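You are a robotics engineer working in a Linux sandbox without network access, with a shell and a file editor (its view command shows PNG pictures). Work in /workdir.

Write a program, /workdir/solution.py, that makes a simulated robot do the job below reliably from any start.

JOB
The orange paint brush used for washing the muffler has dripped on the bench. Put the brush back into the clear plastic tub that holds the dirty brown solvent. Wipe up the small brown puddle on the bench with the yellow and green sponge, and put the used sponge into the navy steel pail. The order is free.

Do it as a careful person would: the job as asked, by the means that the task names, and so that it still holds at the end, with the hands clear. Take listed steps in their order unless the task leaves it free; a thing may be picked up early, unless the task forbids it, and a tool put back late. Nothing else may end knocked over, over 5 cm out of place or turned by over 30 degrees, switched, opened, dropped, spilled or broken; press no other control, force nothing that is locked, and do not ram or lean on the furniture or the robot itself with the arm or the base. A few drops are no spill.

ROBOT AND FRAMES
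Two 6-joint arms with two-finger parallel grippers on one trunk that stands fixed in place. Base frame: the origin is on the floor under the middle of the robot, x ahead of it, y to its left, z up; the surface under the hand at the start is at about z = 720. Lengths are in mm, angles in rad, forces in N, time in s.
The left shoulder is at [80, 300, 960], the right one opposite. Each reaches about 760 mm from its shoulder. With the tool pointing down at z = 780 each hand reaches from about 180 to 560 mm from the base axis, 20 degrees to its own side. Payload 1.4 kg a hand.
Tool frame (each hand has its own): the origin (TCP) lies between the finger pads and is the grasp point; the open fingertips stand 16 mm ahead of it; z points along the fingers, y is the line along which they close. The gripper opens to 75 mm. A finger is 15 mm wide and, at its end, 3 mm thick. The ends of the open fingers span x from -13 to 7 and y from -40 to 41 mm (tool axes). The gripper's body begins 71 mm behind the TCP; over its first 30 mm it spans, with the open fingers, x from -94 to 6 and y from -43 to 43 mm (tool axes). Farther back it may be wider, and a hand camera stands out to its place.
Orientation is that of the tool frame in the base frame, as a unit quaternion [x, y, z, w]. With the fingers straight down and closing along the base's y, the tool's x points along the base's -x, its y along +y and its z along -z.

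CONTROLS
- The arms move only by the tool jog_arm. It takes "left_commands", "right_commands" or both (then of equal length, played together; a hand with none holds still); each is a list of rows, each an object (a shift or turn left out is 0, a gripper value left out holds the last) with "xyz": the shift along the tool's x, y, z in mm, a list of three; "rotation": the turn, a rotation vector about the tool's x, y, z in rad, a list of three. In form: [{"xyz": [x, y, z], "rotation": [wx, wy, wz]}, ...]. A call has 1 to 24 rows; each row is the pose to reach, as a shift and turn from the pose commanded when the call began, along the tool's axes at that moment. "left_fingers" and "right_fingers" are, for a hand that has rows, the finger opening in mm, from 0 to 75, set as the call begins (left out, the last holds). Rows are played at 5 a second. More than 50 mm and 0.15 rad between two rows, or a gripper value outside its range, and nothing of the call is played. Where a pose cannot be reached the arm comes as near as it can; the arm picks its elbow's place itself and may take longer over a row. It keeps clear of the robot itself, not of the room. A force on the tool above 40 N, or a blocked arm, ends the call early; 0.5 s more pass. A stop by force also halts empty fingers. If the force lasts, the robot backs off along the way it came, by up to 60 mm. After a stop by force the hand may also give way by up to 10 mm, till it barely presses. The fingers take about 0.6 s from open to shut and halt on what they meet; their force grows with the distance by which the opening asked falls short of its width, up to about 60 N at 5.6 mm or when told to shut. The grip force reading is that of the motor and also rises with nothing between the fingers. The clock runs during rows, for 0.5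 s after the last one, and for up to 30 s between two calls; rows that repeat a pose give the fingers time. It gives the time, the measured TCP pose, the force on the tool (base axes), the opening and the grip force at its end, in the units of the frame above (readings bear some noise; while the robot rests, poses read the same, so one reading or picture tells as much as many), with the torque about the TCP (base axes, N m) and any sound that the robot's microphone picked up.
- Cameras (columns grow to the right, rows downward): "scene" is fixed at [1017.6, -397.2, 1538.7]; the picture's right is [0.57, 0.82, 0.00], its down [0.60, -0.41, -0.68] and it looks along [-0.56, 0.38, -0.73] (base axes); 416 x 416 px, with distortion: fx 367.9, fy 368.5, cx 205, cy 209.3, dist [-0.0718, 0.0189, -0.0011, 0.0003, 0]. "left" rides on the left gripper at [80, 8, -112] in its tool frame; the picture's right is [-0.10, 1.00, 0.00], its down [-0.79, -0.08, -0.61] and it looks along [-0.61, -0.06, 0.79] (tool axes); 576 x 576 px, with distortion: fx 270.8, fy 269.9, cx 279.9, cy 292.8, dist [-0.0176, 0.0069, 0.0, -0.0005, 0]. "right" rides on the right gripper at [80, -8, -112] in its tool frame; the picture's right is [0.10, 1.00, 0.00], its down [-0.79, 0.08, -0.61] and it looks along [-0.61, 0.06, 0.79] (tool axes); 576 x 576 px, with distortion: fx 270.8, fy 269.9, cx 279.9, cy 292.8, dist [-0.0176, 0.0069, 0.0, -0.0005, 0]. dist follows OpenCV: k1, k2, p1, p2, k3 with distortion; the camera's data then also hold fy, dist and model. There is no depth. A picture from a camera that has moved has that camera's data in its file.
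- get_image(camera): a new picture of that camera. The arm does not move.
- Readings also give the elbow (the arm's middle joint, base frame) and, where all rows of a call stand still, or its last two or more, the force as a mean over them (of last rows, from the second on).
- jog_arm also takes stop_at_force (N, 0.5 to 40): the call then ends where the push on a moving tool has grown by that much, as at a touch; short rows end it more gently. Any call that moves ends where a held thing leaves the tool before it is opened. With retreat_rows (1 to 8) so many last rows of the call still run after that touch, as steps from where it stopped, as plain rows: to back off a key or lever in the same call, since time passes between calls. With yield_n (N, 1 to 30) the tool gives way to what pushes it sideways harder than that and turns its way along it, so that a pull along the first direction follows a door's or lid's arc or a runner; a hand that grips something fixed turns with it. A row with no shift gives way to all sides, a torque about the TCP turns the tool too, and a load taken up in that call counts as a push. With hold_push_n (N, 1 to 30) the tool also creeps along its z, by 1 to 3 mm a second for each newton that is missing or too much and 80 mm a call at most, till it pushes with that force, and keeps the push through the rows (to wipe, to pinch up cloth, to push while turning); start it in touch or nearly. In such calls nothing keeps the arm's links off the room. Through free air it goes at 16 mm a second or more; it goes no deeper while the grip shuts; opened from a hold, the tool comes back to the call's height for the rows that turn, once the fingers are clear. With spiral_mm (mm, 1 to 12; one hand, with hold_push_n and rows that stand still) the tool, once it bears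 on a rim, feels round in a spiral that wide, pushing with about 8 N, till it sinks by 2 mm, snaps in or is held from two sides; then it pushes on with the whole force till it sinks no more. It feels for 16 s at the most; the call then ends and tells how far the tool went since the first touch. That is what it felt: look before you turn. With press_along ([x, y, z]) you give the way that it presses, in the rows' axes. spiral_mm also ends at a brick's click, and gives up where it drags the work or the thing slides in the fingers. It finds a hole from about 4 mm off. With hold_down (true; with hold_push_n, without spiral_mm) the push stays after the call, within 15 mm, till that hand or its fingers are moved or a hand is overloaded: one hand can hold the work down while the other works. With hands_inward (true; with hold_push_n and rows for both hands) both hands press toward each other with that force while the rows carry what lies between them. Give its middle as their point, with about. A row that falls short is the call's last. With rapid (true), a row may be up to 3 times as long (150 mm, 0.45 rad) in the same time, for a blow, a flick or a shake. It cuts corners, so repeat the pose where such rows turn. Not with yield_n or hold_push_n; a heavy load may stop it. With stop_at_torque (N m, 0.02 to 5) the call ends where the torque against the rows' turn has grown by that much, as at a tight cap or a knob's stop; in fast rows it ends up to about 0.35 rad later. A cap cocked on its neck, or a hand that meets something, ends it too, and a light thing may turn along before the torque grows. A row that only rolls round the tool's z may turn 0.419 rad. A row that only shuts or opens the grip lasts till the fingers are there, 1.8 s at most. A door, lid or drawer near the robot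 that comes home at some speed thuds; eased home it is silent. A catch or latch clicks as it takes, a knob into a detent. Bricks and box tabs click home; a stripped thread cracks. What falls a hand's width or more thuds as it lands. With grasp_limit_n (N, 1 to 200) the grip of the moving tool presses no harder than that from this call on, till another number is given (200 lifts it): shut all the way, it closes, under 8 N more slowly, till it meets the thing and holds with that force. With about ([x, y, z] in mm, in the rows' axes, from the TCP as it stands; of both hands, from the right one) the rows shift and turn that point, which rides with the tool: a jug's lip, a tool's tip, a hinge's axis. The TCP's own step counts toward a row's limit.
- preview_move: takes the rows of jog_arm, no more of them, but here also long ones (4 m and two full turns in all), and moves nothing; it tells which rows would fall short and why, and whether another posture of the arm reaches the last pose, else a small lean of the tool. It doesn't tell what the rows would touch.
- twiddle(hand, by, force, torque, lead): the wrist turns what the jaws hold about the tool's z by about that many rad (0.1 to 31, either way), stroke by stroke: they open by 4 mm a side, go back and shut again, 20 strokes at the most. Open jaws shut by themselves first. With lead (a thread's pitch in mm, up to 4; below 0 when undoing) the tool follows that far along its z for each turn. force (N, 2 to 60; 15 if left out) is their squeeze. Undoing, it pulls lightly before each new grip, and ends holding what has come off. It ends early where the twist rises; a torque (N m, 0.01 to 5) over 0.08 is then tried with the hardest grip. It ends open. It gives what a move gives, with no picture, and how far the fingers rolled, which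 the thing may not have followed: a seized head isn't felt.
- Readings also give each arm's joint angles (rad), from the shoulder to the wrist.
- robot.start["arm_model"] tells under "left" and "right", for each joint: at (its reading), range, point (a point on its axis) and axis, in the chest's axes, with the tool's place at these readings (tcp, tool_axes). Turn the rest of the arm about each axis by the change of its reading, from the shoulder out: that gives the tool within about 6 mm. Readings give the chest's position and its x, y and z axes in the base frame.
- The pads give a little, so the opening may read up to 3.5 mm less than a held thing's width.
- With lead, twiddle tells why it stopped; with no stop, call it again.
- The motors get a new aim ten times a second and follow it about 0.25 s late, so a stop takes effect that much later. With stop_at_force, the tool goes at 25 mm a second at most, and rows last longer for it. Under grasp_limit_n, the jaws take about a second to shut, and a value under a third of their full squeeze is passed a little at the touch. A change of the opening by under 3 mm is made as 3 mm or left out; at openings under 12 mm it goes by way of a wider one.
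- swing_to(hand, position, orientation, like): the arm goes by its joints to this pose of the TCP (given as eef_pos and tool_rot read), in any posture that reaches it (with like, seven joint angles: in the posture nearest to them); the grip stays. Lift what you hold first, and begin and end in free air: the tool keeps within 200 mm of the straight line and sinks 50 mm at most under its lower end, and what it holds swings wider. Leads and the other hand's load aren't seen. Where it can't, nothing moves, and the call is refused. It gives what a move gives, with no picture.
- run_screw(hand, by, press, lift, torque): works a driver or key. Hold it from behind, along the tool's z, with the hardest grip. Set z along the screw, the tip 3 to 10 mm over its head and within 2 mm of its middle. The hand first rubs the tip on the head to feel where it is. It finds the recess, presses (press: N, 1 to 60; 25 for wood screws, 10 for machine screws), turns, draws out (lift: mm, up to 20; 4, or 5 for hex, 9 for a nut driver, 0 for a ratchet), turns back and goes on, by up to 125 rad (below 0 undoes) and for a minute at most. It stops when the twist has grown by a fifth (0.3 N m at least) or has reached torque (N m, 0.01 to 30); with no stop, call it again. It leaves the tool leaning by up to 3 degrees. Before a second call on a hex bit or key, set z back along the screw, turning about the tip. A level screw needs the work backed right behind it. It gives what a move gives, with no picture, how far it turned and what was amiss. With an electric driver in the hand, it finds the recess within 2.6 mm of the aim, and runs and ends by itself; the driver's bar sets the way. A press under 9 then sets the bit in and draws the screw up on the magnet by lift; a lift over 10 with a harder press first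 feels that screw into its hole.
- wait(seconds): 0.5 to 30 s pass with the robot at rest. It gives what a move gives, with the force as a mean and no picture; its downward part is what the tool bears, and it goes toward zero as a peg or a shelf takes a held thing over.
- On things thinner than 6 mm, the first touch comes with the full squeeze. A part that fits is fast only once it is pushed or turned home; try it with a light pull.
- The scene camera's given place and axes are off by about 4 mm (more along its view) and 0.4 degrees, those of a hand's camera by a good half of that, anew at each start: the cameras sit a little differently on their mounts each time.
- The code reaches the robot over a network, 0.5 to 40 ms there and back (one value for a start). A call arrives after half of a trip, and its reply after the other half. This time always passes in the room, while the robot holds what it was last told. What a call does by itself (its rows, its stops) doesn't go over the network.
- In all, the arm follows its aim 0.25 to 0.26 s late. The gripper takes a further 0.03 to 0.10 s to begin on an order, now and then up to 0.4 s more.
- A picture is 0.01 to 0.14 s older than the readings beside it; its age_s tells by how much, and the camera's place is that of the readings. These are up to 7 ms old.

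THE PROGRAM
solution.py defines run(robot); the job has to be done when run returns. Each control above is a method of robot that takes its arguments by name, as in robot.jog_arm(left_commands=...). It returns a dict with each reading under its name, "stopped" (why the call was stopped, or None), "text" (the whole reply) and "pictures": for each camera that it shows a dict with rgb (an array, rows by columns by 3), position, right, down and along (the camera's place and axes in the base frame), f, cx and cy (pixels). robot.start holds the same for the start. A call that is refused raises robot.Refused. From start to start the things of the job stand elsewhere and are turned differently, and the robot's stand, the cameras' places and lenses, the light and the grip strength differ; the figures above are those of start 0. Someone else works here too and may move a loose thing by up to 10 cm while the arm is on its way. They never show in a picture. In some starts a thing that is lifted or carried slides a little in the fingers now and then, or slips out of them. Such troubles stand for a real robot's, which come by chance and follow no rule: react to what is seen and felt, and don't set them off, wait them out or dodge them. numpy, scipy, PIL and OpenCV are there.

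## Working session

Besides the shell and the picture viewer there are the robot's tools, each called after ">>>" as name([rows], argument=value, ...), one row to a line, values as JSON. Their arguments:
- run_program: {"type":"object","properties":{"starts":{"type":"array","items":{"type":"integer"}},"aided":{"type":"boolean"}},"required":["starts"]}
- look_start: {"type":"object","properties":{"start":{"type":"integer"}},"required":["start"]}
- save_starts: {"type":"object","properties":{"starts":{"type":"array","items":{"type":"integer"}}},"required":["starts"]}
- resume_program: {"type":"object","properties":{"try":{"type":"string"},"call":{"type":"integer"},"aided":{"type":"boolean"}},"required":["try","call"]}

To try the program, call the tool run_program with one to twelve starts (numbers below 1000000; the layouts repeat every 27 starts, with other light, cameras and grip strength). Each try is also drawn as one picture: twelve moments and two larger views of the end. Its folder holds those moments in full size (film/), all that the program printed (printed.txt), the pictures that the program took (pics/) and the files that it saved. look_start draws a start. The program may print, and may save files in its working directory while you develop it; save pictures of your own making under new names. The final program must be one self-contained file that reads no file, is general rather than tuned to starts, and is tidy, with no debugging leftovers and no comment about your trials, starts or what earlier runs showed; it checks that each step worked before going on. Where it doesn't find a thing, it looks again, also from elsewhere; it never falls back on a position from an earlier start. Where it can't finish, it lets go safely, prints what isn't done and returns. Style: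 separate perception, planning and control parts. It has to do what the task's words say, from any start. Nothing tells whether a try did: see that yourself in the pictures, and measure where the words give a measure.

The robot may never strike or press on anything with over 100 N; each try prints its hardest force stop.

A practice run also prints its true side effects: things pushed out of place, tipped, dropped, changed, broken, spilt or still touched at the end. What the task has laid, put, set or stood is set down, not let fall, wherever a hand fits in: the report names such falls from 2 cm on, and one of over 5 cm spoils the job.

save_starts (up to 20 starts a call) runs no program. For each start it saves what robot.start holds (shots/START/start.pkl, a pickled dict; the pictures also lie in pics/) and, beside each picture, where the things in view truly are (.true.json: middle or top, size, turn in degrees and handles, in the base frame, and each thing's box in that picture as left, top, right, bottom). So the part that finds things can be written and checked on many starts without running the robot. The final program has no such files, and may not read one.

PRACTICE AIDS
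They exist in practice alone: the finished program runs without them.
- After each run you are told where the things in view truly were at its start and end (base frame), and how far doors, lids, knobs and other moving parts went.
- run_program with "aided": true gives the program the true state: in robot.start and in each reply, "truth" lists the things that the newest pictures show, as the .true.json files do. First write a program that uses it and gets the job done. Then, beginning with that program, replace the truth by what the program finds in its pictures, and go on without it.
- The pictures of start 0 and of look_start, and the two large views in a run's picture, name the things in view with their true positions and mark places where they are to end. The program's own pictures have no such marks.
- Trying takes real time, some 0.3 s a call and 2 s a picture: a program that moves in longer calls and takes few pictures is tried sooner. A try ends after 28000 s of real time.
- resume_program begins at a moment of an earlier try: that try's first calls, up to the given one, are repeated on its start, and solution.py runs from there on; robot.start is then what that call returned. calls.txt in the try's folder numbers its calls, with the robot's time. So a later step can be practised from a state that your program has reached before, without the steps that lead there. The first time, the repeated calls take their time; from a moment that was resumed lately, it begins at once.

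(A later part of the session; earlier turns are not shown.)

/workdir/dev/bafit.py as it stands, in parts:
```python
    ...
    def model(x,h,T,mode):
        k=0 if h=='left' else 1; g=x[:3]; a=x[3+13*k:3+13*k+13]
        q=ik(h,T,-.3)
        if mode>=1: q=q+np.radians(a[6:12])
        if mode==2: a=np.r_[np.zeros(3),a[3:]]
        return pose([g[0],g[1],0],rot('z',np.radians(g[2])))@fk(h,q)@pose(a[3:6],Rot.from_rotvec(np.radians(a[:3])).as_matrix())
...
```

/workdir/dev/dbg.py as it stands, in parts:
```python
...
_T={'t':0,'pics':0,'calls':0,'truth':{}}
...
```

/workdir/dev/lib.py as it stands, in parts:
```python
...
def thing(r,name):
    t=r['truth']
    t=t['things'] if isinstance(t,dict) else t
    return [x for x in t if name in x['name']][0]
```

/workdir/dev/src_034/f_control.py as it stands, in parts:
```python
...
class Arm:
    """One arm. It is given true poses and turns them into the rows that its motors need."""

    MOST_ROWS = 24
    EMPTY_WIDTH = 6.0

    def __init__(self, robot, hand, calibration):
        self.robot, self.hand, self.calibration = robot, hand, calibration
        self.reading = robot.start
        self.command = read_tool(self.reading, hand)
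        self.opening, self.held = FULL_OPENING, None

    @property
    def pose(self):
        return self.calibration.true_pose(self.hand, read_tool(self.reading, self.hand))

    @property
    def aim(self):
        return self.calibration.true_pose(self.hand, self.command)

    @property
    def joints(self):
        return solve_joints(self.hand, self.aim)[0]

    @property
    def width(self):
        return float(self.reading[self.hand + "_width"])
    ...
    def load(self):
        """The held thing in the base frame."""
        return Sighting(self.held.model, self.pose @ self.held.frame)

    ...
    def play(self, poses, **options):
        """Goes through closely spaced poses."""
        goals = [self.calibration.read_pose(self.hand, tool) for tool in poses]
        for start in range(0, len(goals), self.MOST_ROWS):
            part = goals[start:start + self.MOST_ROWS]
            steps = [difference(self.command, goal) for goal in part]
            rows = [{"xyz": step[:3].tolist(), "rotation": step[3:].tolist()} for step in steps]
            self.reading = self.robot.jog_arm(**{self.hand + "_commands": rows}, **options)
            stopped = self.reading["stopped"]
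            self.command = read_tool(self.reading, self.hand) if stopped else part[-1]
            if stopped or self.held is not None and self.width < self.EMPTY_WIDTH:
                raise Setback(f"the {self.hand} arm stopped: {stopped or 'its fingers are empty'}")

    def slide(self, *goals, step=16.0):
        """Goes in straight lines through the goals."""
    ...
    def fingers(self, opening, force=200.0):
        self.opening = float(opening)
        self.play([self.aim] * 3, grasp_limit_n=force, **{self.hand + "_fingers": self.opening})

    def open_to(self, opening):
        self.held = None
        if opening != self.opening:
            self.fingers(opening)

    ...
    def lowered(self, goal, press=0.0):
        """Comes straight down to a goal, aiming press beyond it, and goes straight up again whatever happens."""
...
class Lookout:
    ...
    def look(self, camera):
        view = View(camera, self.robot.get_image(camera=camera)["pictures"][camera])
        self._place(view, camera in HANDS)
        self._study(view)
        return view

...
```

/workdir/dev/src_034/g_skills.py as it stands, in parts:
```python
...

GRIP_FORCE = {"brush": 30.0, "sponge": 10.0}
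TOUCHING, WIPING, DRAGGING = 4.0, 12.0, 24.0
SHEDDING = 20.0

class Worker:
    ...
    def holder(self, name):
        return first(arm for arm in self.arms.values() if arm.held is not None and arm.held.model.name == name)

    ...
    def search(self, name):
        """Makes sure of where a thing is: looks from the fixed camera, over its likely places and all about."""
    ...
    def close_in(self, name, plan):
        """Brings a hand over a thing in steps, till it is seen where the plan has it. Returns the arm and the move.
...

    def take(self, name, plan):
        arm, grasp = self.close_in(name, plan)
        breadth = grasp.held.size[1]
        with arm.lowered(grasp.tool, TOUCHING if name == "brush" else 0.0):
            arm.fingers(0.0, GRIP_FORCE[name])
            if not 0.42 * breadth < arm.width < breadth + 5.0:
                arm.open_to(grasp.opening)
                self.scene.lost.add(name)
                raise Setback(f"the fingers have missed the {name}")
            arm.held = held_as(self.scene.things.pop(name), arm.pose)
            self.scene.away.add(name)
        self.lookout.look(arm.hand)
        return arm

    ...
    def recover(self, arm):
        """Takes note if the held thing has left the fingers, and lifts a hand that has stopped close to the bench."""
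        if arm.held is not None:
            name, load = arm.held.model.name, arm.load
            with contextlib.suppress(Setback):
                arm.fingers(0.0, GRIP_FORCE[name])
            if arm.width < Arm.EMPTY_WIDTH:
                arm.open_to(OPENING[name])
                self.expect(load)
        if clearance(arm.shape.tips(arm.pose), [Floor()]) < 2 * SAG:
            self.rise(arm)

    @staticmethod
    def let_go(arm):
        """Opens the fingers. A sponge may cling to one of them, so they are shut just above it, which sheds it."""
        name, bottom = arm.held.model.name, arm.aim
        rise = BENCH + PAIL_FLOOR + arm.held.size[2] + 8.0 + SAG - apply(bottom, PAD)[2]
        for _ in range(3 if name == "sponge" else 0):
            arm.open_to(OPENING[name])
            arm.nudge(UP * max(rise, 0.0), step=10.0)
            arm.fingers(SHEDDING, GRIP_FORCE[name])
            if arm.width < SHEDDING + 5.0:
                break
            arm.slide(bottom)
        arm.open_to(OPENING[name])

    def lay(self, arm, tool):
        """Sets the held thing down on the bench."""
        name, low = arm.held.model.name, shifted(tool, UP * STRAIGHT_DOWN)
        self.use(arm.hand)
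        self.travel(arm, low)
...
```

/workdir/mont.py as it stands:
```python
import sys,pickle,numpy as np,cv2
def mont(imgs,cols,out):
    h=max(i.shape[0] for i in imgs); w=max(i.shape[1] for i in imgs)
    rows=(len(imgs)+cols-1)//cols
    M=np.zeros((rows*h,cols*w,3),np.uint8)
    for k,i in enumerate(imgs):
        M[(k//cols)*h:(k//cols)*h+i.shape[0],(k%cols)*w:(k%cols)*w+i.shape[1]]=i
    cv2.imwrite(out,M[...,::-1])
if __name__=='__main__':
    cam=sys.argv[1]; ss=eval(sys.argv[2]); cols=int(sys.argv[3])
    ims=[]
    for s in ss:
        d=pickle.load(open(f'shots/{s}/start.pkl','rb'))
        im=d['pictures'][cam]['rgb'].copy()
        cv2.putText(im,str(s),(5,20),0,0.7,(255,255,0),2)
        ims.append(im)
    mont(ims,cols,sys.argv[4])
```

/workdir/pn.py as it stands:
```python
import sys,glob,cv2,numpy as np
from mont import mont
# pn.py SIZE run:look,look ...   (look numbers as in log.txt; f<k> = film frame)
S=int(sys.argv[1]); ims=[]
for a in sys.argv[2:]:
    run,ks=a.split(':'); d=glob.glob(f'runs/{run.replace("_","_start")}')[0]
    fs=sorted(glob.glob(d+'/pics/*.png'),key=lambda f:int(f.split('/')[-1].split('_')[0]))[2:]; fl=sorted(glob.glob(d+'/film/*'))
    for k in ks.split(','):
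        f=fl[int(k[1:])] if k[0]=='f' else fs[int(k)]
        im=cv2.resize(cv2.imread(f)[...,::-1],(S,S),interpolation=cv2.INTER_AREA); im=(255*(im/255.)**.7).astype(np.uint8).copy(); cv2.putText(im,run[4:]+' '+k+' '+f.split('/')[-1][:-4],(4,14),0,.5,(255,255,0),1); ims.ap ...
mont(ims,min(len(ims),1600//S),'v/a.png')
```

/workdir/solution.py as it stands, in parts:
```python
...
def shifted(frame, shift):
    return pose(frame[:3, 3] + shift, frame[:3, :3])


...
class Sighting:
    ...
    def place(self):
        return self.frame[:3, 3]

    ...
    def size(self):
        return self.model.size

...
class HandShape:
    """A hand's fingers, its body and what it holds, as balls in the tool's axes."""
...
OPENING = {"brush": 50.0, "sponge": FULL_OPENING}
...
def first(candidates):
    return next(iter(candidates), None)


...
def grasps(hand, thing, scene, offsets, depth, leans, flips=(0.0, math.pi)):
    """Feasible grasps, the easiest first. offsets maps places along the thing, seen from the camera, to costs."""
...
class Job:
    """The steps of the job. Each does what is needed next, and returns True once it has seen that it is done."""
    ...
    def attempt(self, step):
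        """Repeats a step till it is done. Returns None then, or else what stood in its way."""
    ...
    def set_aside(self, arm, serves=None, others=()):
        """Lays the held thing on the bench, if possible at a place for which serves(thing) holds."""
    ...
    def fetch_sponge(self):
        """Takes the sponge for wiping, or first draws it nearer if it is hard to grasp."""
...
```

```bash
cd /workdir && grep -n "LOOK\|>> take\|take>fingers" runs/035_start16223/log.txt | awk '/take>fingers/{print last; print $0} {if($0~/LOOK/) last=$0}' | cut -c1-200 | tail -22; python3 pn.py 400 035_16223:18,19,20,22,23,24,26,31
```

```text
741:  LOOK 289 scene R4.2/4.2 pail [ 753.6 -247.4  720. ] y28 a0.99 s1.00 e5.1 d[-12.4   8.6] | tub [483.  207.2 720. ] y29 a0.82 s1.00 e8.8 d[ 1.  -3.8] | sponge [665.8   9.3 736. ] y100 a0.98 s1.00 
745:    l t1220.1 return_brush>g>take>fingers n3 R2.9 pos [506.   85.7 734.9] err [ 3.2 -3.5 10.7] F [-7.0, 3.0, 3.0] w 10.1 g 29.6  
790:  LOOK 309 scene R5.5/5.6 pail [ 754. -248.  720.] y35 a0.99 s1.00 e5.1 d[-12.   8.] | tub [485.7 208.5 720. ] y29 a0.83 s1.00 e8.6 d[ 3.7 -2.5] | sponge [665.9   9.1 736. ] y103 a0.98 s1.00 e5.4 
794:    l t1323.7 return_brush>g>take>fingers n3 R3.6 pos [512.   88.4 735.4] err [ 2.8 -3.2 11.1] F [-0.2, -1.3, 3.8] w 10.1 g 26.4  
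827:  LOOK 314 left R1.1/6.5 sponge [612.6  93.9 736. ] y101 a0.87 s1.00 e2.2 d[-7.4 -4.1]
831:    l t1431.6 fetch_sponge>g>take>fingers n3 R7.0 pos [613.9 105.6 739. ] err [ 3.1 -0.1  2.2] F [-3.3, 0.7, 0.4] w 47.9 g 6.1  
914:  LOOK 328 right R1.1/6.2 sponge [444.6 -58.2 736. ] y91 a0.99 s1.00 e1.6 d[-3.4  1.8]
918:    r t1597.0 bin_sponge>g>take>fingers n3 R12.8 pos [444.3 -81.6 753.9] err [2.9 0.6 6.8] F [2.7, 1.3, 3.9] w 27.3 g 6.7  
942:  LOOK 335 right R1.2/6.4 brush [516.8  91.8 726. ] y-26 a0.76 s0.19 e6.1 d[-11.2  15.8] | sponge [424.4 -65.6 736. ] y120 a0.98 s1.00 e1.7 d[-1.6  1.4]
946:    r t1642.8 bin_sponge>g>take>fingers n3 R12.9 pos [434.9 -87.4 751. ] err [ 2.4 -0.9  6.1] F [2.8, 1.0, 1.6] w 33.2 g 6.7  
972:  LOOK 343 right R1.2/6.5 sponge [419.3 -61.1 736. ] y102 a0.99 s1.00 e1.7 d[-2.7  0.9]
976:    r t1690.5 bin_sponge>g>take>fingers n3 R17.9 pos [421.8 -85.4 749.7] err [ 1.9 -0.5  4.7] F [-0.8, -1.4, 1.7] w 36.0 g 6.1  
1009:  LOOK 352 right R1.1/6.5 sponge [432.7 -73.2 736. ] y57 a0.97 s1.00 e1.7 d[-3.3  0.8]
1013:    r t1744.5 bin_sponge>g>take>fingers n3 R13.5 pos [414.9 -94.  749.9] err [ 1.8 -0.9  5.3] F [3.5, 1.9, 2.2] w 36.4 g 5.6  
1046:  LOOK 361 right R1.4/6.8 sponge [432.6 -76.6 736. ] y46 a0.94 s1.00 e1.7 d[-2.4  1.4]
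1050:    r t1799.2 bin_sponge>g>take>fingers n3 R14.2 pos [410.2 -94.1 749.6] err [ 2.4 -0.7  4.8] F [1.7, 0.8, 3.3] w 35.3 g 6.3  
1084:  LOOK 371 scene R8.3/8.4 pail [ 575.1 -262.5  720. ] y23 a1.00 s1.00 e6.2 d[-3.9  5.5] | sponge [ 420.  -113.2  736. ] y52 a0.98 s0.75 e8.5 d[-5.  -0.2]
1088:    r t1854.2 bin_sponge>g>take>fingers n3 R16.1 pos [ 400.3 -144.8  749.7] err [0.4 0.6 4.4] F [0.8, -0.3, 1.6] w 33.2 g 6.1  
1122:  LOOK 381 scene R9.7/9.8 pail [ 576.7 -261.5  720. ] y29 a1.00 s1.00 e6.2 d[-2.3  6.5] | tub [483.1 209.3 720. ] y29 a0.82 s1.00 e8.9 d[ 1.1 -1.7] | sponge [ 435.6 -126.3  736. ] y27 a0.95 s0.93
1126:    r t1911.6 bin_sponge>g>take>fingers n3 R18.7 pos [ 401.9 -144.6  751.4] err [ 0.5 -0.8  5.3] F [0.2, -0.1, 1.9] w 31.1 g 5.9  
1152:  LOOK 389 right R1.3/7.1 sponge [ 436.9 -146.3  736. ] y27 a0.99 s1.00 e1.7 d[-3.1  2.7]
1156:    r t1960.0 bin_sponge>g>take>fingers n3 R13.9 pos [ 407.5 -158.7  748.7] err [2.8 0.3 4.3] F [0.1, -1.2, 3.2] w 37.1 g 6.4  
```

View /workdir/v/a.png

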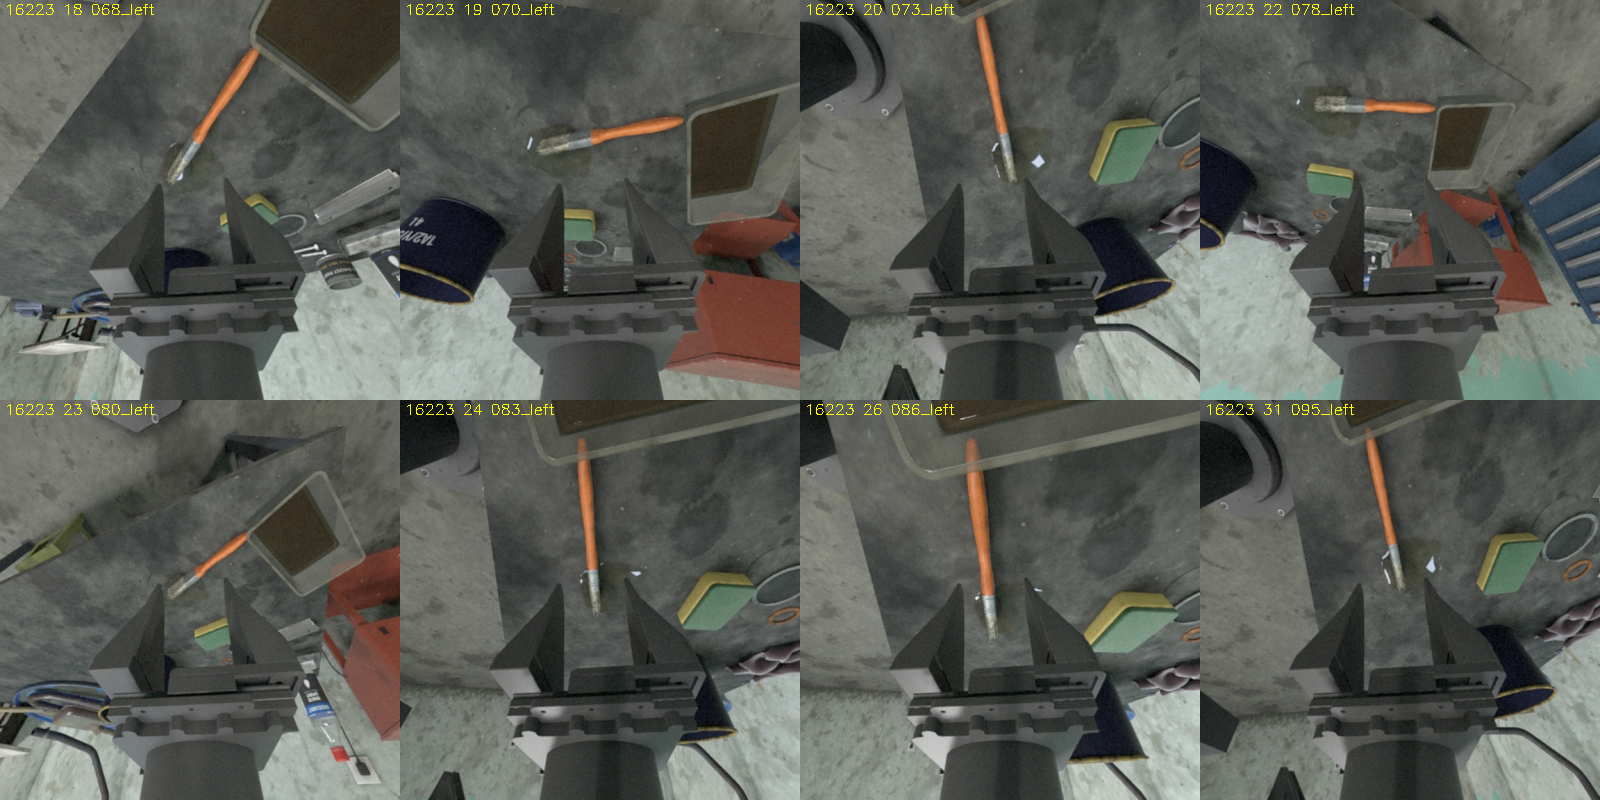

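```bash
cd /workdir && for d in runs/03[1-5]*/; do echo -n "$(basename $d | sed 's/_start/ /'): "; grep -E 'take>fingers' $d/log.txt | sed -E 's/^ *([lr]) t[0-9.]+ ([a-z_]+)>.* w ([0-9.]+) g ([0-9.]+).*/\1 \2 \3\/\4/' | sed 's/return_brush/B/; s/fetch_sponge/W/; s/bin_sponge/P/' | head -8 | tr '\n' ';'; echo; done
```

```text
031 5401: r B 16.2/27.4;l B 15.7/29.4;l B 15.4/26.4;l W 51.0/6.2;r P 48.4/5.7;
031 5404: r B 15.8/27.0;l B 15.5/27.7;l W 42.8/6.8;r P 42.1/5.6;
031 5405: r B 15.6/28.1;l B 15.6/28.7;l W 45.2/6.3;r P 44.5/6.1;
031 5410: r B 15.9/28.6;l B 15.9/27.6;l W 43.3/6.2;l W 45.9/6.1;r P 40.0/6.1;
031 5414: r B 15.5/29.0;l B 15.8/29.0;l W 49.6/6.2;r P 46.5/5.8;
031 5421: r B 16.1/26.2;l B 16.1/26.7;l B 16.0/27.5;l B 16.1/27.1;l B 16.1/26.9;l W 50.4/5.9;r P 40.3/6.8;
031 5423: r B 15.7/26.0;r B 16.1/27.1;l B 15.7/27.6;l B 15.7/26.6;l W 38.1/6.1;r P 42.3/5.7;
032 8102: r B 17.4/28.8;l B 16.0/27.3;l W 46.6/6.4;r P 44.7/6.0;
032 8104: r B 16.0/27.7;l B 15.6/27.5;l W 48.0/5.7;r P 45.6/6.1;
032 8106: r B 15.6/28.4;l B 15.6/28.6;l W 42.2/6.7;r P 42.6/5.9;
032 8113: r B 17.2/26.8;l B 16.2/26.8;l W 45.6/6.1;r P 45.1/6.0;
032 8119: l B 16.4/31.2;l W 46.0/6.0;r P 40.6/6.7;
032 8126: r B 16.1/27.6;l B 15.9/27.6;l W 41.2/7.2;r P 38.7/7.1;
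033 10800: l B 16.1/25.9;l W 35.9/6.3;r P 42.2/7.2;
033 10803: r B 15.8/25.9;l B 16.3/27.6;
033 10807: l B 15.9/30.4;l W 47.6/5.5;r P 46.2/6.1;
033 10808: r B 15.9/26.8;l B 16.1/28.7;l W 37.7/7.0;r P 43.7/6.2;
033 10809: r B 16.0/27.5;l B 15.7/28.2;r W 50.2/6.3;r P 41.0/6.6;
033 10811: r B 18.3/31.3;l B 15.8/26.1;l W 45.4/6.0;r P 44.2/6.6;
033 10812: l B 16.2/27.4;l W 47.0/5.8;r P 41.2/7.1;
033 10815: r B 16.2/26.1;l B 16.1/27.2;l W 42.9/5.9;r P 42.6/6.3;
033 10816: l B 15.8/30.9;l W 48.2/6.3;r P 46.2/6.0;
033 10817: r B 16.2/26.2;l B 15.8/29.2;l W 49.7/5.9;r P 41.8/6.3;
034 10803: r B 15.6/26.6;l B 16.1/27.1;l W 43.2/7.4;r P 38.2/7.0;
034 10818: l B 15.7/25.8;l W 45.6/6.5;r P 41.7/5.8;
034 10820: r B 15.9/25.9;l B 15.9/26.6;l W 45.2/6.2;r P 47.3/5.9;
034 10822: l B 15.4/30.0;l W 46.7/6.7;r P 42.1/5.8;
034 10824: l B 16.0/26.4;l W 45.8/6.2;r P 43.6/6.2;
034 10825: l B 16.1/27.4;l B 16.1/27.7;l W 42.2/6.5;r P 47.1/6.3;
034 13501: r B 15.9/29.6;l B 15.9/27.4;l W 50.7/5.8;r P 43.8/6.1;
034 13503: r B 15.8/26.3;l B 16.4/27.5;l W 46.2/6.5;r P 40.1/6.9;
034 13504: r B 15.9/27.0;l B 15.9/28.1;l W 45.1/6.6;r P 43.2/6.0;
034 13510: r B 15.8/27.6;l B 15.8/28.3;l W 44.6/5.7;r P 42.2/6.2;
034 13513: r B 16.5/26.6;l B 15.9/28.6;l W 47.7/6.5;r P 43.2/6.2;
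034 13514: r B 15.9/25.9;l B 16.1/28.7;l W 49.7/5.9;r P 41.9/6.8;
035 16204: r B 15.8/26.9;l B 15.8/27.4;l W 45.0/6.3;r P 35.4/6.6;
035 16214: r B 15.6/25.2;l B 15.9/28.9;l W 49.9/6.2;r P 45.3/6.7;
035 16221: r B 15.5/26.4;l B 15.6/26.5;l W 50.2/6.3;r P 41.1/6.0;
035 16223: r B 15.7/27.1;l B 15.7/27.0;l B 10.8/28.3;l B 10.8/26.0;l B 10.8/27.7;l B 10.8/27.7;l B 10.5/28.5;l B 10.8/27.9;
```

```bash
cd /workdir && sed -n '900,925p;965,990p' runs/035_start16223/log.txt | cut -c1-300; python3 pn.py 400 035_16223:328,343,344,352,353,362,389,390; grep -n "SPONGE_SIZE =\|BRUSH_SIZE =\|FINGERTIP =\|PAIL_.* =" src/*.py
```

```text
    r t1566.5 g>move_pail>rise>slide n4 R1.4 pos [ 506.6 -269.3  940.8] err [-0.9  1.1 -9.4] F [-0.9, 0.0, -3.0] w 29.7 g 0.1  
  LOOK 324 right R1.2/6.3 pail [ 574.1 -260.9  720. ] y-1 a0.94 s1.00 e2.2 d[-4.9  7.1]
<< bin_sponge False
>> bin_sponge t1566
>> take sponge t1566
  plan sponge ('right', array([443.8, -85.2, 751. ]), 'lean 0', 'cost 0.0') 0.1s
    r t1573.0 close_in>close_in>open_to>fingers n3 R6.7 pos [ 506.9 -269.5  942.4] err [-0.8  0.9 -8.2] F [-0.3, 0.0, -2.7] w 74.5 g 0.1  
    r t1575.8 close_in>close_in>travel>swing n11 R3.0 pos [ 508.5 -110.3  917.1] err [-0.1 -0.4  0. ] F [-1.7, -1.7, -1.4] w 74.5 g 0.0  
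  LOOK 325 scene R0.8/1.0 pail [ 576.3 -259.6  720. ] y-1 a1.00 s1.00 e6.2 d[-2.7  8.4] | sponge [443.1 -56.9 736. ] y94 a0.97 s1.00 e7.5 d[-4.9  3.1]
    r t1577.2 close_in>close_in>travel>swing n4 R1.7 pos [478.1 -95.1 873.9] err [0.3 0.  1.7] F [-3.7, -2.0, -0.7] w 74.5 g 0.0  
  LOOK 326 scene R0.8/0.9 pail [ 576.1 -259.6  720. ] y22 a0.99 s1.00 e6.3 d[-2.9  8.4] | tub [484.7 210.5 720. ] y29 a0.82 s1.00 e8.9 d[ 2.7 -0.5] | sponge [443.2 -56.8 736. ] y94 a0.97 s1.00 e7.6 d[-4.8  3.2]
    r t1578.6 close_in>close_in>travel>swing n4 R1.8 pos [444.2 -85.6 834.1] err [ 0.4 -0.3  1.1] F [-8.0, -5.7, -0.6] w 74.5 g 0.0  
  LOOK 327 right R1.2/6.3 sponge [444.9 -57.8 736. ] y91 a0.97 s1.00 e1.9 d[-3.1  2.2]
    r t1584.9 close_in>close_in>travel>swing n3 R6.2 pos [447.1 -82.4 786.7] err [1.6 1.3 3.7] F [2.3, 1.5, 1.8] w 74.5 g 0.1  
  LOOK 328 right R1.1/6.2 sponge [444.6 -58.2 736. ] y91 a0.99 s1.00 e1.6 d[-3.4  1.8]
  = drift [-1.6  3.4]
    r t1591.4 __enter__>lowered>follow>slide n4 R6.6 pos [444.  -80.7 766.2] err [2.1 1.5 4. ] F [-0.7, -1.4, 1.5] w 74.5 g 0.1  
    r t1592.5 __enter__>lowered>follow>slide n3 R1.9 pos [443.4 -81.  750.8] err [2.  1.3 3.8] F [-0.4, -0.1, 1.5] w 74.5 g 0.0  
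    r t1597.0 bin_sponge>g>take>fingers n3 R12.8 pos [444.3 -81.6 753.9] err [2.9 0.6 6.8] F [2.7, 1.3, 3.9] w 27.3 g 6.7  
    r t1599.2 __exit__>lowered>nudge>slide n6 R8.5 pos [438.6 -85.1 781. ] err [0. 0. 0.] F [-3.2, -3.2, -1.1] w 0.0 g 32.0 stopped in row 6 (right hand): the held thing left the tool; the commanded pose is now the measured one 
<< take EXC Setback the right arm stopped: stopped in row 6 (right hand): the held thing left the tool; the commanded pose is now the measured one
<< bin_sponge EXC Setback the right arm stopped: stopped in row 6 (right hand): the held thing left the tool; the commanded pose is now the measured one
    r t1600.3 run>attempt>recover>fingers n3 R1.2 pos [438.5 -85.  781.1] err [-0.1  0.1  0.1] F [-0.6, -1.0, -0.4] w 0.0 g 32.2  
    r t1601.8 attempt>recover>open_to>fingers n3 R1.5 pos [438.7 -85.1 781. ] err [ 0.1  0.  -0. ] F [1.5, 1.4, 0.7] w 74.5 g 0.1  
>> bin_sponge t1602
    r t1603.0 views_of>view_from>travel>swing n3 R1.2 pos [460.6 -90.2 802.9] err [-5.5 -0.4 -8.4] F [6.3, 3.9, -1.8] w 74.5 g 0.0  
>> take sponge t1663
  plan sponge ('right', array([425.4, -85.2, 751. ]), 'lean 0', 'cost 0.0') 0.1s
    r t1670.7 close_in>close_in>travel>swing n9 R8.8 pos [ 458.4 -109.   902.7] err [ 1.5 -0.4  5.5] F [1.1, 0.6, 1.9] w 74.9 g 0.1  
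  LOOK 341 scene R0.9/1.0 pail [ 575.9 -260.8  720. ] y149 a1.00 s1.00 e6.2 d[-3.1  7.2] | tub [483.5 209.6 720. ] y29 a0.84 s1.00 e9.0 d[ 1.5 -1.4] | sponge [416.3 -58.9 736. ] y100 a0.95 s1.00 e7.8 d[-5.7  3.1]
    r t1672.2 close_in>close_in>travel>swing n4 R1.9 pos [426.8 -86.  838.3] err [ 1.4 -0.8  5.3] F [-1.5, -1.3, 0.2] w 74.9 g 0.1  
  LOOK 342 right R1.2/6.5 sponge [419.3 -61.  736. ] y102 a0.97 s1.00 e1.9 d[-2.7  1. ]
    r t1678.7 close_in>close_in>travel>swing n3 R7.6 pos [426.8 -86.  790.1] err [1.9 0.4 7.1] F [-0.9, -1.2, 1.1] w 74.9 g 0.1  
  LOOK 343 right R1.2/6.5 sponge [419.3 -61.1 736. ] y102 a0.99 s1.00 e1.7 d[-2.7  0.9]
  = drift [-2.1  1.1]
    r t1685.5 __enter__>lowered>follow>slide n5 R10.4 pos [423.5 -86.3 765. ] err [ 2.8 -0.5  6. ] F [2.1, 0.3, 0.9] w 74.9 g 0.1  
    r t1686.6 __enter__>lowered>follow>slide n3 R3.5 pos [422.2 -85.1 750.9] err [ 2.3 -0.2  5.9] F [-1.4, -0.7, 2.0] w 74.9 g 0.2  
    r t1690.5 bin_sponge>g>take>fingers n3 R17.9 pos [421.8 -85.4 749.7] err [ 1.9 -0.5  4.7] F [-0.8, -1.4, 1.7] w 36.0 g 6.1  
    r t1693.0 __exit__>lowered>nudge>slide n6 R11.2 pos [417.1 -89.2 786. ] err [-2.8 -4.2 -7.1] F [-3.8, -3.5, -1.1] w 24.1 g 5.8  
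  LOOK 344 right R1.8/7.2 brush [524.8  96.3 726. ] y-40 a0.70 s0.29 e5.2 d[-3.2 20.3]
      held sponge [-25.8  -0.   13.7] pitch 0.0 load [411.6 -64.  772.1] truth {'centre': [417.0, -66.0, 765.0]}
<< bin_sponge False
>> bin_sponge t1693
>> lower_sponge t1693
  plan pail ('right', array([ 564.7, -213.4,  930.6]), 'lean 15', 'cost 6.1') 0.1s
    r t1700.0 close_in>close_in>travel>swing n4 R30.1 pos [435.1 -87.4 810.3] err [-4.3 -0.7 -7.5] F [0.7, 1.2, -1.3] w 4.9 g 7.5  
<< lower_sponge EXC Setback the right arm stopped: its fingers are empty
<< bin_sponge EXC Setback the right arm stopped: its fingers are empty
    r t1701.1 run>attempt>recover>fingers n3 R4.2 pos [435.1 -87.4 810.4] err [-4.3 -0.7 -7.4] F [0.6, 0.1, -1.2] w 4.9 g 7.5  
    r t1702.6 attempt>recover>open_to>fingers n3 R4.4 pos [435.3 -87.8 810.4] err [-4.  -1.1 -7.4] F [0.3, 0.9, -2.1] w 74.9 g 0.2  
>> bin_sponge t1703
    r t1703.7 views_of>view_from>travel>swing n3 R1.5 pos [458.5 -90.7 833.7] err [-3.   0.4 -7.7] F [6.2, 3.6, -1.6] w 74.9 g 0.1  
src/a_geometry.py:31:FINGERTIP = 16.0
src/a_geometry.py:34:SPONGE_SIZE = np.array([90.0, 60.0, 32.0])
src/a_geometry.py:35:BRUSH_SIZE = np.array([187.0, 28.0, 12.0])
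src/a_geometry.py:38:PAIL_RADIUS, PAIL_HEIGHT, PAIL_FLOOR = 95.0, 150.0, 4.0
```

View /workdir/v/a.png

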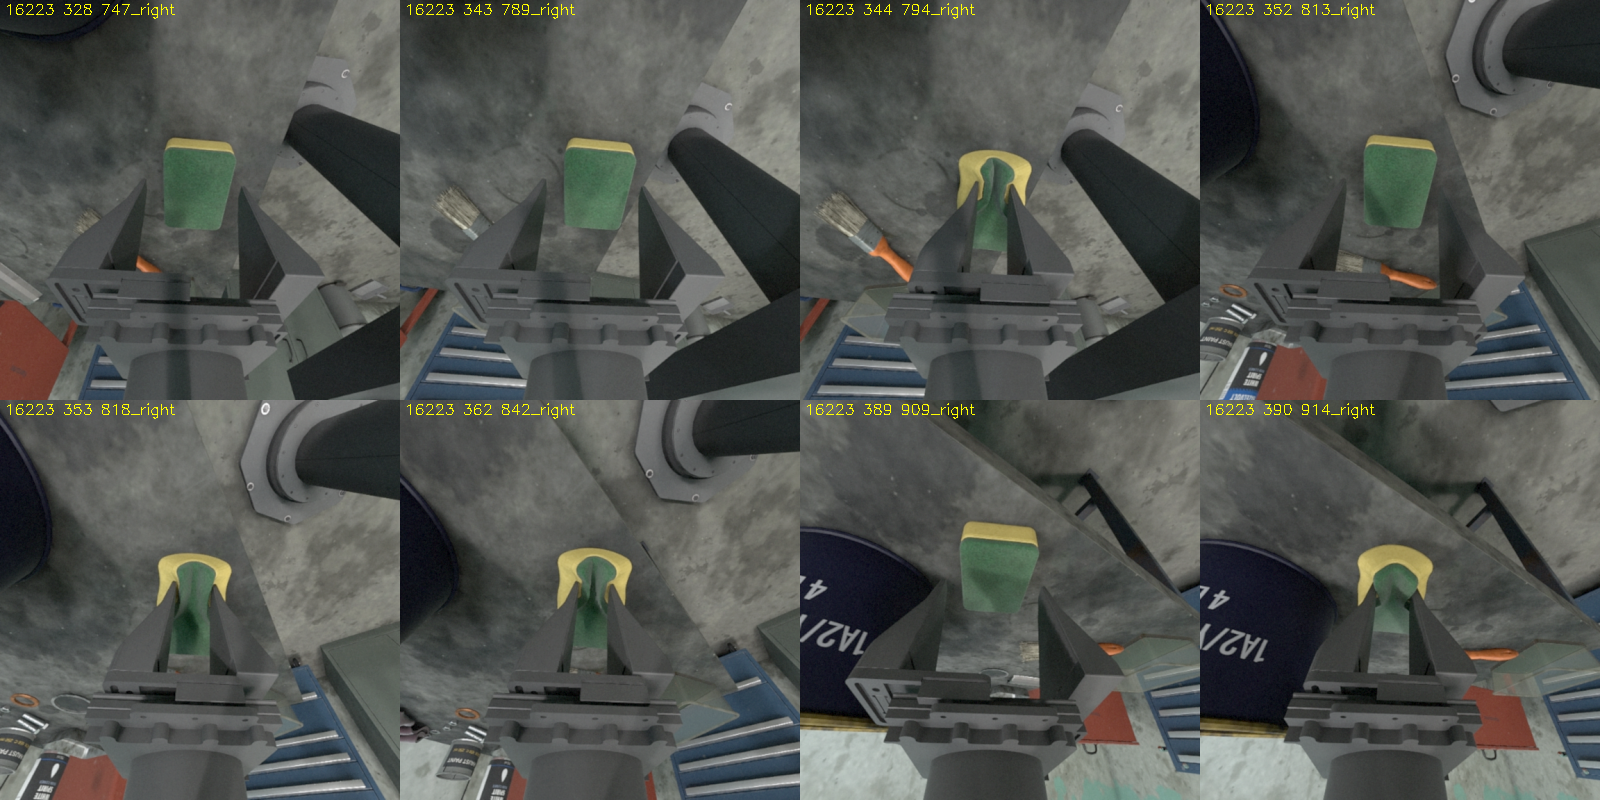

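```bash
cd /workdir && python3 - <<'E'
import glob,re
for d in sorted(glob.glob('runs/03[1-5]*/')):
    L=open(d+'log.txt').read().split('\n'); out=[]; cur=None
    for i,l in enumerate(L):
        m=re.search(r'(bin_sponge|fetch_sponge)>g>take>fingers.*pos \[(.*?)\].* w ([\d.]+) g ([\d.]+)',l)
        if m:
            cur=[m.group(1)[0],'z'+m.group(2).split()[-1],float(m.group(3))]; ws=[]; hand=l.split()[0]; fall=''
            for k in L[i+1:]:
                if 'let_go' in k or 'EXC' in k: break
                mm=re.search(r'^\s+'+hand+r' t.* w ([\d.]+) g ([\d.]+)',k)
                if mm: ws.append(float(mm.group(1)))
                mm=re.search(r"plan pail.*cost ([\d.]+)",k)
                if mm: fall=' fall '+mm.group(1)
            out.append('%s %s %.0f>%.0f>%.0f%s'%(cur[0],cur[1],cur[2],ws[0] if ws else -1,ws[-1] if ws else -1,fall))
    print(d[5:-1].replace('_start',' '),' | '.join(out))
E
cat dev/exp_head.py | head -60
```

```text
031 5401 f z746.3 51>47>47 | b z747.4 48>46>46 fall 6.7
031 5404 f z743.6 43>42>42 | b z751.4 42>36>36 fall 6.9
031 5405 f z742.1 45>42>42 | b z750.3 44>41>41 fall 7.7
031 5410 f z747. 43>40>40 | f z743.5 46>43>43 | b z750.1 40>32>32 fall 7.9
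031 5414 f z744.7 50>46>47 | b z750.1 46>42>37 fall 8.6
031 5421 f z743.7 50>48>48 | b z749.7 40>37>34 fall 8.2
031 5423 f z751.3 38>32>32 | b z750.3 42>34>34 fall 7.9
032 8102 f z740.3 47>44>44 | b z749.4 45>42>41 fall 8.9
032 8104 f z740.7 48>45>45 | b z749.6 46>42>42 fall 6.2
032 8106 f z747.5 42>39>39 | b z751.3 43>38>35 fall 6.7
032 8113 f z746.3 46>46>46 | b z750. 45>37>37 fall 8.1
032 8119 f z742.4 46>42>42 | b z751.4 41>34>34 fall 6.8
032 8126 f z748.9 41>38>38 | b z752.4 39>36>36 fall 5.8
033 10800 f z752.2 36>31>28 | b z749.9 42>36>36 fall 6.7
033 10803 
033 10807 f z741.2 48>43>40 | b z749.5 46>40>40 fall 8.7
033 10808 f z748.2 38>15>9 | b z749.5 44>38>38 fall 8.4
033 10809 f z738.5 50>47>44 | b z750.8 41>33>33 fall 7.4
033 10811 f z746.4 45>41>41 | b z751. 44>41>38 fall 5.6
033 10812 f z745.1 47>42>42 | b z748.9 41>38>38 fall 6.1
033 10815 f z746.8 43>40>40 | b z750.2 43>38>34 fall 6.0
033 10816 f z741.7 48>45>45 | b z749.3 46>41>41 fall 8.6
033 10817 f z741.8 50>47>47 | b z749.5 42>34>34 fall 8.4
034 10803 f z742.3 43>43>43 | b z754.4 38>30>10 fall 2.3
034 10818 f z741.8 46>43>43 | b z751.6 42>34>34 fall 6.5
034 10820 f z744.5 45>42>43 | b z748.1 47>44>41 fall 6.3
034 10822 f z744.4 47>44>44 | b z751.3 42>38>36 fall 6.9
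034 10824 f z744.2 46>43>43 | b z750.5 44>37>37 fall 7.7
034 10825 f z747. 42>45>41 | b z747.8 47>41>41 fall 6.3
034 13501 f z744.6 51>48>48 | b z751.7 44>37>37 fall 6.3
034 13503 f z741.2 46>44>44 | b z752.4 40>31>30 fall 4.0
034 13504 f z740. 45>44>44 | b z752.3 43>36>36 fall 6.0
034 13510 f z744.2 45>42>39 | b z750.8 42>34>35 fall 5.3
034 13513 f z740.2 48>48>33 | b z751.9 43>35>31 fall 6.2
034 13514 f z744.8 50>46>47 | b z752.1 42>37>37 fall 6.5
035 16204 f z741.6 45>41>41 | b z751.1 35>28>27 fall 7.1
035 16214 f z743.3 50>47>47 | b z750.1 45>39>39 fall 8.5
035 16221 f z743.9 50>47>48 | b z750.7 41>32>32 fall 7.2
035 16223 f z739. 48>46>43 | b z753.9 27>0>0 | b z751. 33>0>0 | b z749.7 36>24>5 fall 6.1 | b z749.9 36>28>0 fall 6.2 | b z749.6 35>24>0 fall 6.6 | b z749.7 33>19>0 fall 6.1 | b z751.4 31>0>0 | b z748.7 37>27>27 fall 11.5
import numpy as np
from scipy.spatial.transform import Rotation
class X:
    def __init__(s,robot): s.robot=robot; s.r=robot.start
    def look(s,tag):
        r=s.r; t=[x for x in s.robot.get_image(camera='right').get('truth',[]) if 'sponge' in x['name']]
        print(tag,r['time'],r['right_eef_pos'],'w',r['right_width'],'F',r['right_wrist_force'],t and (t[0]['centre'],t[0].get('corners')),r['stopped'] or '','thud' in r['text'])
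    def move(s,pts,**o):
        R=Rotation.from_quat(s.r['right_tool_rot']).as_matrix()
        s.r=s.robot.jog_arm(right_commands=[{'xyz':(R.T@np.array(p,float)).tolist()} for p in pts],**o)
```

```bash
cd /workdir && cp -r src dev/src_035 && python3 - <<'E'
def sub(p,old,new,n=1):
    s=open(p).read(); assert s.count(old)==n,(p,old,s.count(old)); open(p,'w').write(s.replace(old,new))
f='src/f_control.py'
sub(f,'''    EMPTY_WIDTH = 6.0
''','''    EMPTY_WIDTH, EMPTY_FORCE = 6.0, 1.2
''')
sub(f,'''    @property
    def shape(self):
        return HandShape(self.hand, max''','''    @property
    def empty(self):
        return self.width < self.EMPTY_WIDTH or self.reading[self.hand + "_grip_force"] < self.EMPTY_FORCE

    @property
    def shape(self):
        return HandShape(self.hand, max''')
sub(f,'self.held is not None and self.width < self.EMPTY_WIDTH:','self.held is not None and self.empty:')
g='src/g_skills.py'
sub(g,'''GRIP_FORCE = {"brush": 30.0, "sponge": 10.0}
''','''GRIP_FORCE = {"brush": 30.0, "sponge": 10.0}
SQUEEZED = {"brush": 0.0, "sponge": 0.7}
''')
sub(g,'''    def take(self, name, plan):
        arm, grasp = self.close_in(name, plan)
        breadth = grasp.held.size[1]
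        with arm.lowered(grasp.tool, TOUCHING if name == "brush" else 0.0):
            arm.fingers(0.0, GRIP_FORCE[name])
            if not 0.42 * breadth < arm.width < breadth + 5.0:
''','''    @staticmethod
    def grip(arm, thing):
        """Shuts the fingers on a thing; on the sponge only part of the way, or else it would fold and slide out."""
        arm.fingers(SQUEEZED[thing.model.name] * thing.size[1], GRIP_FORCE[thing.model.name])

    def take(self, name, plan):
        arm, grasp = self.close_in(name, plan)
        with arm.lowered(grasp.tool, TOUCHING if name == "brush" else 0.0):
            self.grip(arm, grasp.held)
            if arm.empty or arm.width > grasp.opening - 10.0:
''')
sub(g,'''            name, load = arm.held.model.name, arm.load
            with contextlib.suppress(Setback):
                arm.fingers(0.0, GRIP_FORCE[name])
            if arm.width < Arm.EMPTY_WIDTH:
                arm.open_to(OPENING[name])
''','''            load = arm.load
            with contextlib.suppress(Setback):
                self.grip(arm, load)
            if arm.empty:
                arm.open_to(OPENING[load.model.name])
''')
E
cat > dev/exp_grip.py <<'E'


def _exp(robot):
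    job = Job(robot); job.attempt(job.survey); W, S = job.worker, job.scene
    W.arms
    job.fetch_sponge()
    if W.holder("sponge") is None: job.fetch_sponge()
    job.set_aside(W.holder("sponge"))
    for depth, share in ((22, .7), (17, .7), (13, .7), (10, .7), (13, .8), (10, .8), (13, 0.)):
        SQUEEZED["sponge"] = share
        def plan():
            sp = S.things["sponge"]; end = sp.size[0] / 2 - 22.0
            return first(grasps("right", sp, S, lambda flip: {-end * math.cos(flip): 0.0}, depth, [0, -5, 5, 10]))
        out = []
        try:
            arm = W.take("sponge", plan)
            def note(): out.append('%.0f/%.1f' % (arm.width, arm.reading["right_grip_force"]))
            note(); home = arm.aim
            arm.slide(shifted(home, (0, -40, 20)), home, shifted(home, (0, -40, 20)), home, step=25); note()
            arm.reading = robot.wait(seconds=4); note()
            W.lookout.look("right"); T = _T['truth'].get('sponge', {})
            out.append('droop %.0f' % (arm.load.place[2] - T['centre'][2]) if T else '')
            job.set_aside(arm)
        except Setback as e:
            out.append(str(e)[:60])
            for a in W.arms.values(): W.recover(a)
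        print(depth, share, out)
_run = _exp
E
./build.sh a-h dev/dbg.py dev/exp_grip.py; python3 -c "import ast;ast.parse(open('solution.py').read())"
```

```text
(no output)
```

>>> run_program(starts=[16223,16207,16212], aided=true)

```text
start 16223: the program crashed; ended at 237 s after 132 calls; force stops 0; side effects: sponge is still touched; picture: runs/036_start16223/film.png
truly, at the start (base frame, mm): orange paint brush middle [471.0, -197.0, 726.0], turned 57.0 degrees; clear plastic tub middle [482.0, 211.0, 749.0], turned -65.0 degrees; sponge middle [679.0, 8.0, 736.0]; navy steel pail middle [766.0, -256.0, 795.0], turned -80.0 degrees; chrome heat shield middle [775.0, 185.0, 728.0], turned -76.0 degrees
truly, at the end (base frame, mm): orange paint brush middle [471.0, -197.0, 726.0], turned 57.0 degrees; clear plastic tub middle [482.0, 211.0, 749.0], turned -65.0 degrees; sponge middle [433.0, -19.0, 758.0]; navy steel pail middle [766.0, -256.0, 795.0], turned -80.0 degrees; exhaust paint lid middle [775.0, 55.0, 722.0], turned -90.0 degrees; chrome heat shield middle [775.0, 185.0, 728.0], turned -76.0 degrees; copper exhaust gasket middle [850.0, 0.0, 722.0], turned -90.0 degrees
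22 0.7 ['45/6.3', '45/6.3', '45/6.6', 'droop 2']
17 0.7 ['the right arm stopped: stopped in row 3 (right hand): the he']
13 0.7 ['42/4.6', '42/4.3', '42/4.6', 'droop 2']
10 0.7 ['the right arm stopped: stopped in row 2 (right hand): the he']
13 0.8 ['the right arm stopped: stopped in row 1 (right hand): the he']
10 0.8 ['the right arm stopped: stopped in row 5 (right hand): the he']
t237 real551 pics34 
Traceback (most recent call last):
  File "solution.py", line 2296, in run
    try: _run(_Robot(robot))
         ~~~~^^^^^^^^^^^^^^^
  File "solution.py", line 2316, in _exp
    arm = W.take("sponge", plan)
  File "solution.py", line 2260, in g
    try: r=f(*a,**k)
           ~^^^^^^^^
  File "solution.py", line 1881, in take
    arm, grasp = self.close_in(name, plan)
                 ~~~~~~~~~~~~~^^^^^^^^^^^^
  File "solution.py", line 2289, in close_in
    r=_ci(W,name,p); say('  = drift',W.lookout.drift(r[0].hand)[:2]); return r
  File "solution.py", line 1850, in close_in
    move, thing, hidden = None, self.search(name), False
                                ~~~~~~~~~~~^^^^^^
  File "solution.py", line 1832, in search
    return things[name]
           ~~~~~~^^^^^^
KeyError: 'sponge'

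start 16207: the program crashed; ended at 117 s after 74 calls; force stops 0; side effects: sponge is still touched; picture: runs/036_start16207/film.png
truly, at the start (base frame, mm): orange paint brush middle [386.0, -115.0, 726.0], turned 1.0 degrees; clear plastic tub middle [462.0, 259.0, 749.0], turned -14.0 degrees; sponge middle [576.0, 59.0, 736.0]; navy steel pail middle [632.0, -188.0, 795.0], turned 51.0 degrees; chrome heat shield middle [675.0, 235.0, 728.0], turned -76.0 degrees; exhaust paint lid middle [675.0, 105.0, 722.0], turned -90.0 degrees; steel parts tray middle [810.0, 245.0, 734.0], turned -88.0 degrees
truly, at the end (base frame, mm): orange paint brush middle [386.0, -115.0, 726.0], turned 1.0 degrees; clear plastic tub middle [462.0, 259.0, 749.0], turned -14.0 degrees; sponge middle [338.0, 32.0, 767.0]; navy steel pail middle [632.0, -188.0, 795.0], turned 51.0 degrees; exhaust paint lid middle [675.0, 105.0, 722.0], turned -90.0 degrees; chrome heat shield middle [675.0, 235.0, 728.0], turned -76.0 degrees; copper exhaust gasket middle [750.0, 50.0, 722.0], turned -90.0 degrees
22 0.7 ['46/6.3', '46/6.6', '46/6.6', 'droop 2']
17 0.7 ['the right arm stopped: stopped in row 6 (right hand): the he']
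t117 real289 pics22 
Traceback (most recent call last):
  File "solution.py", line 2296, in run
    try: _run(_Robot(robot))
         ~~~~^^^^^^^^^^^^^^^
  File "solution.py", line 2316, in _exp
    arm = W.take("sponge", plan)
  File "solution.py", line 2260, in g
    try: r=f(*a,**k)
           ~^^^^^^^^
  File "solution.py", line 1881, in take
    arm, grasp = self.close_in(name, plan)
                 ~~~~~~~~~~~~~^^^^^^^^^^^^
  File "solution.py", line 2289, in close_in
    r=_ci(W,name,p); say('  = drift',W.lookout.drift(r[0].hand)[:2]); return r
  File "solution.py", line 1850, in close_in
    move, thing, hidden = None, self.search(name), False
                                ~~~~~~~~~~~^^^^^^
  File "solution.py", line 1832, in search
    return things[name]
           ~~~~~~^^^^^^
KeyError: 'sponge'

start 16212: the program crashed; ended at 121 s after 72 calls; force stops 0; side effects: sponge is still touched; sponge was laid on the spill, not wiped over it; picture: runs/036_start16212/film.png
truly, at the start (base frame, mm): orange paint brush middle [422.0, -129.0, 726.0], turned -107.0 degrees; clear plastic tub middle [392.0, 266.0, 749.0], turned -17.0 degrees; sponge middle [525.0, 222.0, 736.0]; navy steel pail middle [688.0, -73.0, 795.0], turned -8.0 degrees; chrome heat shield middle [725.0, 285.0, 728.0], turned -76.0 degrees; exhaust paint lid middle [725.0, 155.0, 722.0], turned -90.0 degrees
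truly, at the end (base frame, mm): orange paint brush middle [422.0, -129.0, 726.0], turned -107.0 degrees; clear plastic tub middle [392.0, 266.0, 749.0], turned -17.0 degrees; sponge middle [395.0, 42.0, 769.0]; navy steel pail middle [688.0, -73.0, 795.0], turned -8.0 degrees; exhaust paint lid middle [725.0, 155.0, 722.0], turned -90.0 degrees; copper exhaust gasket middle [800.0, 100.0, 722.0], turned -90.0 degrees; chrome heat shield middle [725.0, 285.0, 728.0], turned -76.0 degrees
22 0.7 ['46/6.9', '46/7.2', '46/6.6', 'droop 2']
17 0.7 ['the right arm stopped: stopped in row 6 (right hand): the he']
t121 real300 pics21 
Traceback (most recent call last):
  File "solution.py", line 2296, in run
    try: _run(_Robot(robot))
         ~~~~^^^^^^^^^^^^^^^
  File "solution.py", line 2316, in _exp
    arm = W.take("sponge", plan)
  File "solution.py", line 2260, in g
    try: r=f(*a,**k)
           ~^^^^^^^^
  File "solution.py", line 1881, in take
    arm, grasp = self.close_in(name, plan)
                 ~~~~~~~~~~~~~^^^^^^^^^^^^
  File "solution.py", line 2289, in close_in
    r=_ci(W,name,p); say('  = drift',W.lookout.drift(r[0].hand)[:2]); return r
  File "solution.py", line 1850, in close_in
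    move, thing, hidden = None, self.search(name), False
                                ~~~~~~~~~~~^^^^^^
  File "solution.py", line 1832, in search
    return things[name]
           ~~~~~~^^^^^^
KeyError: 'sponge'
```

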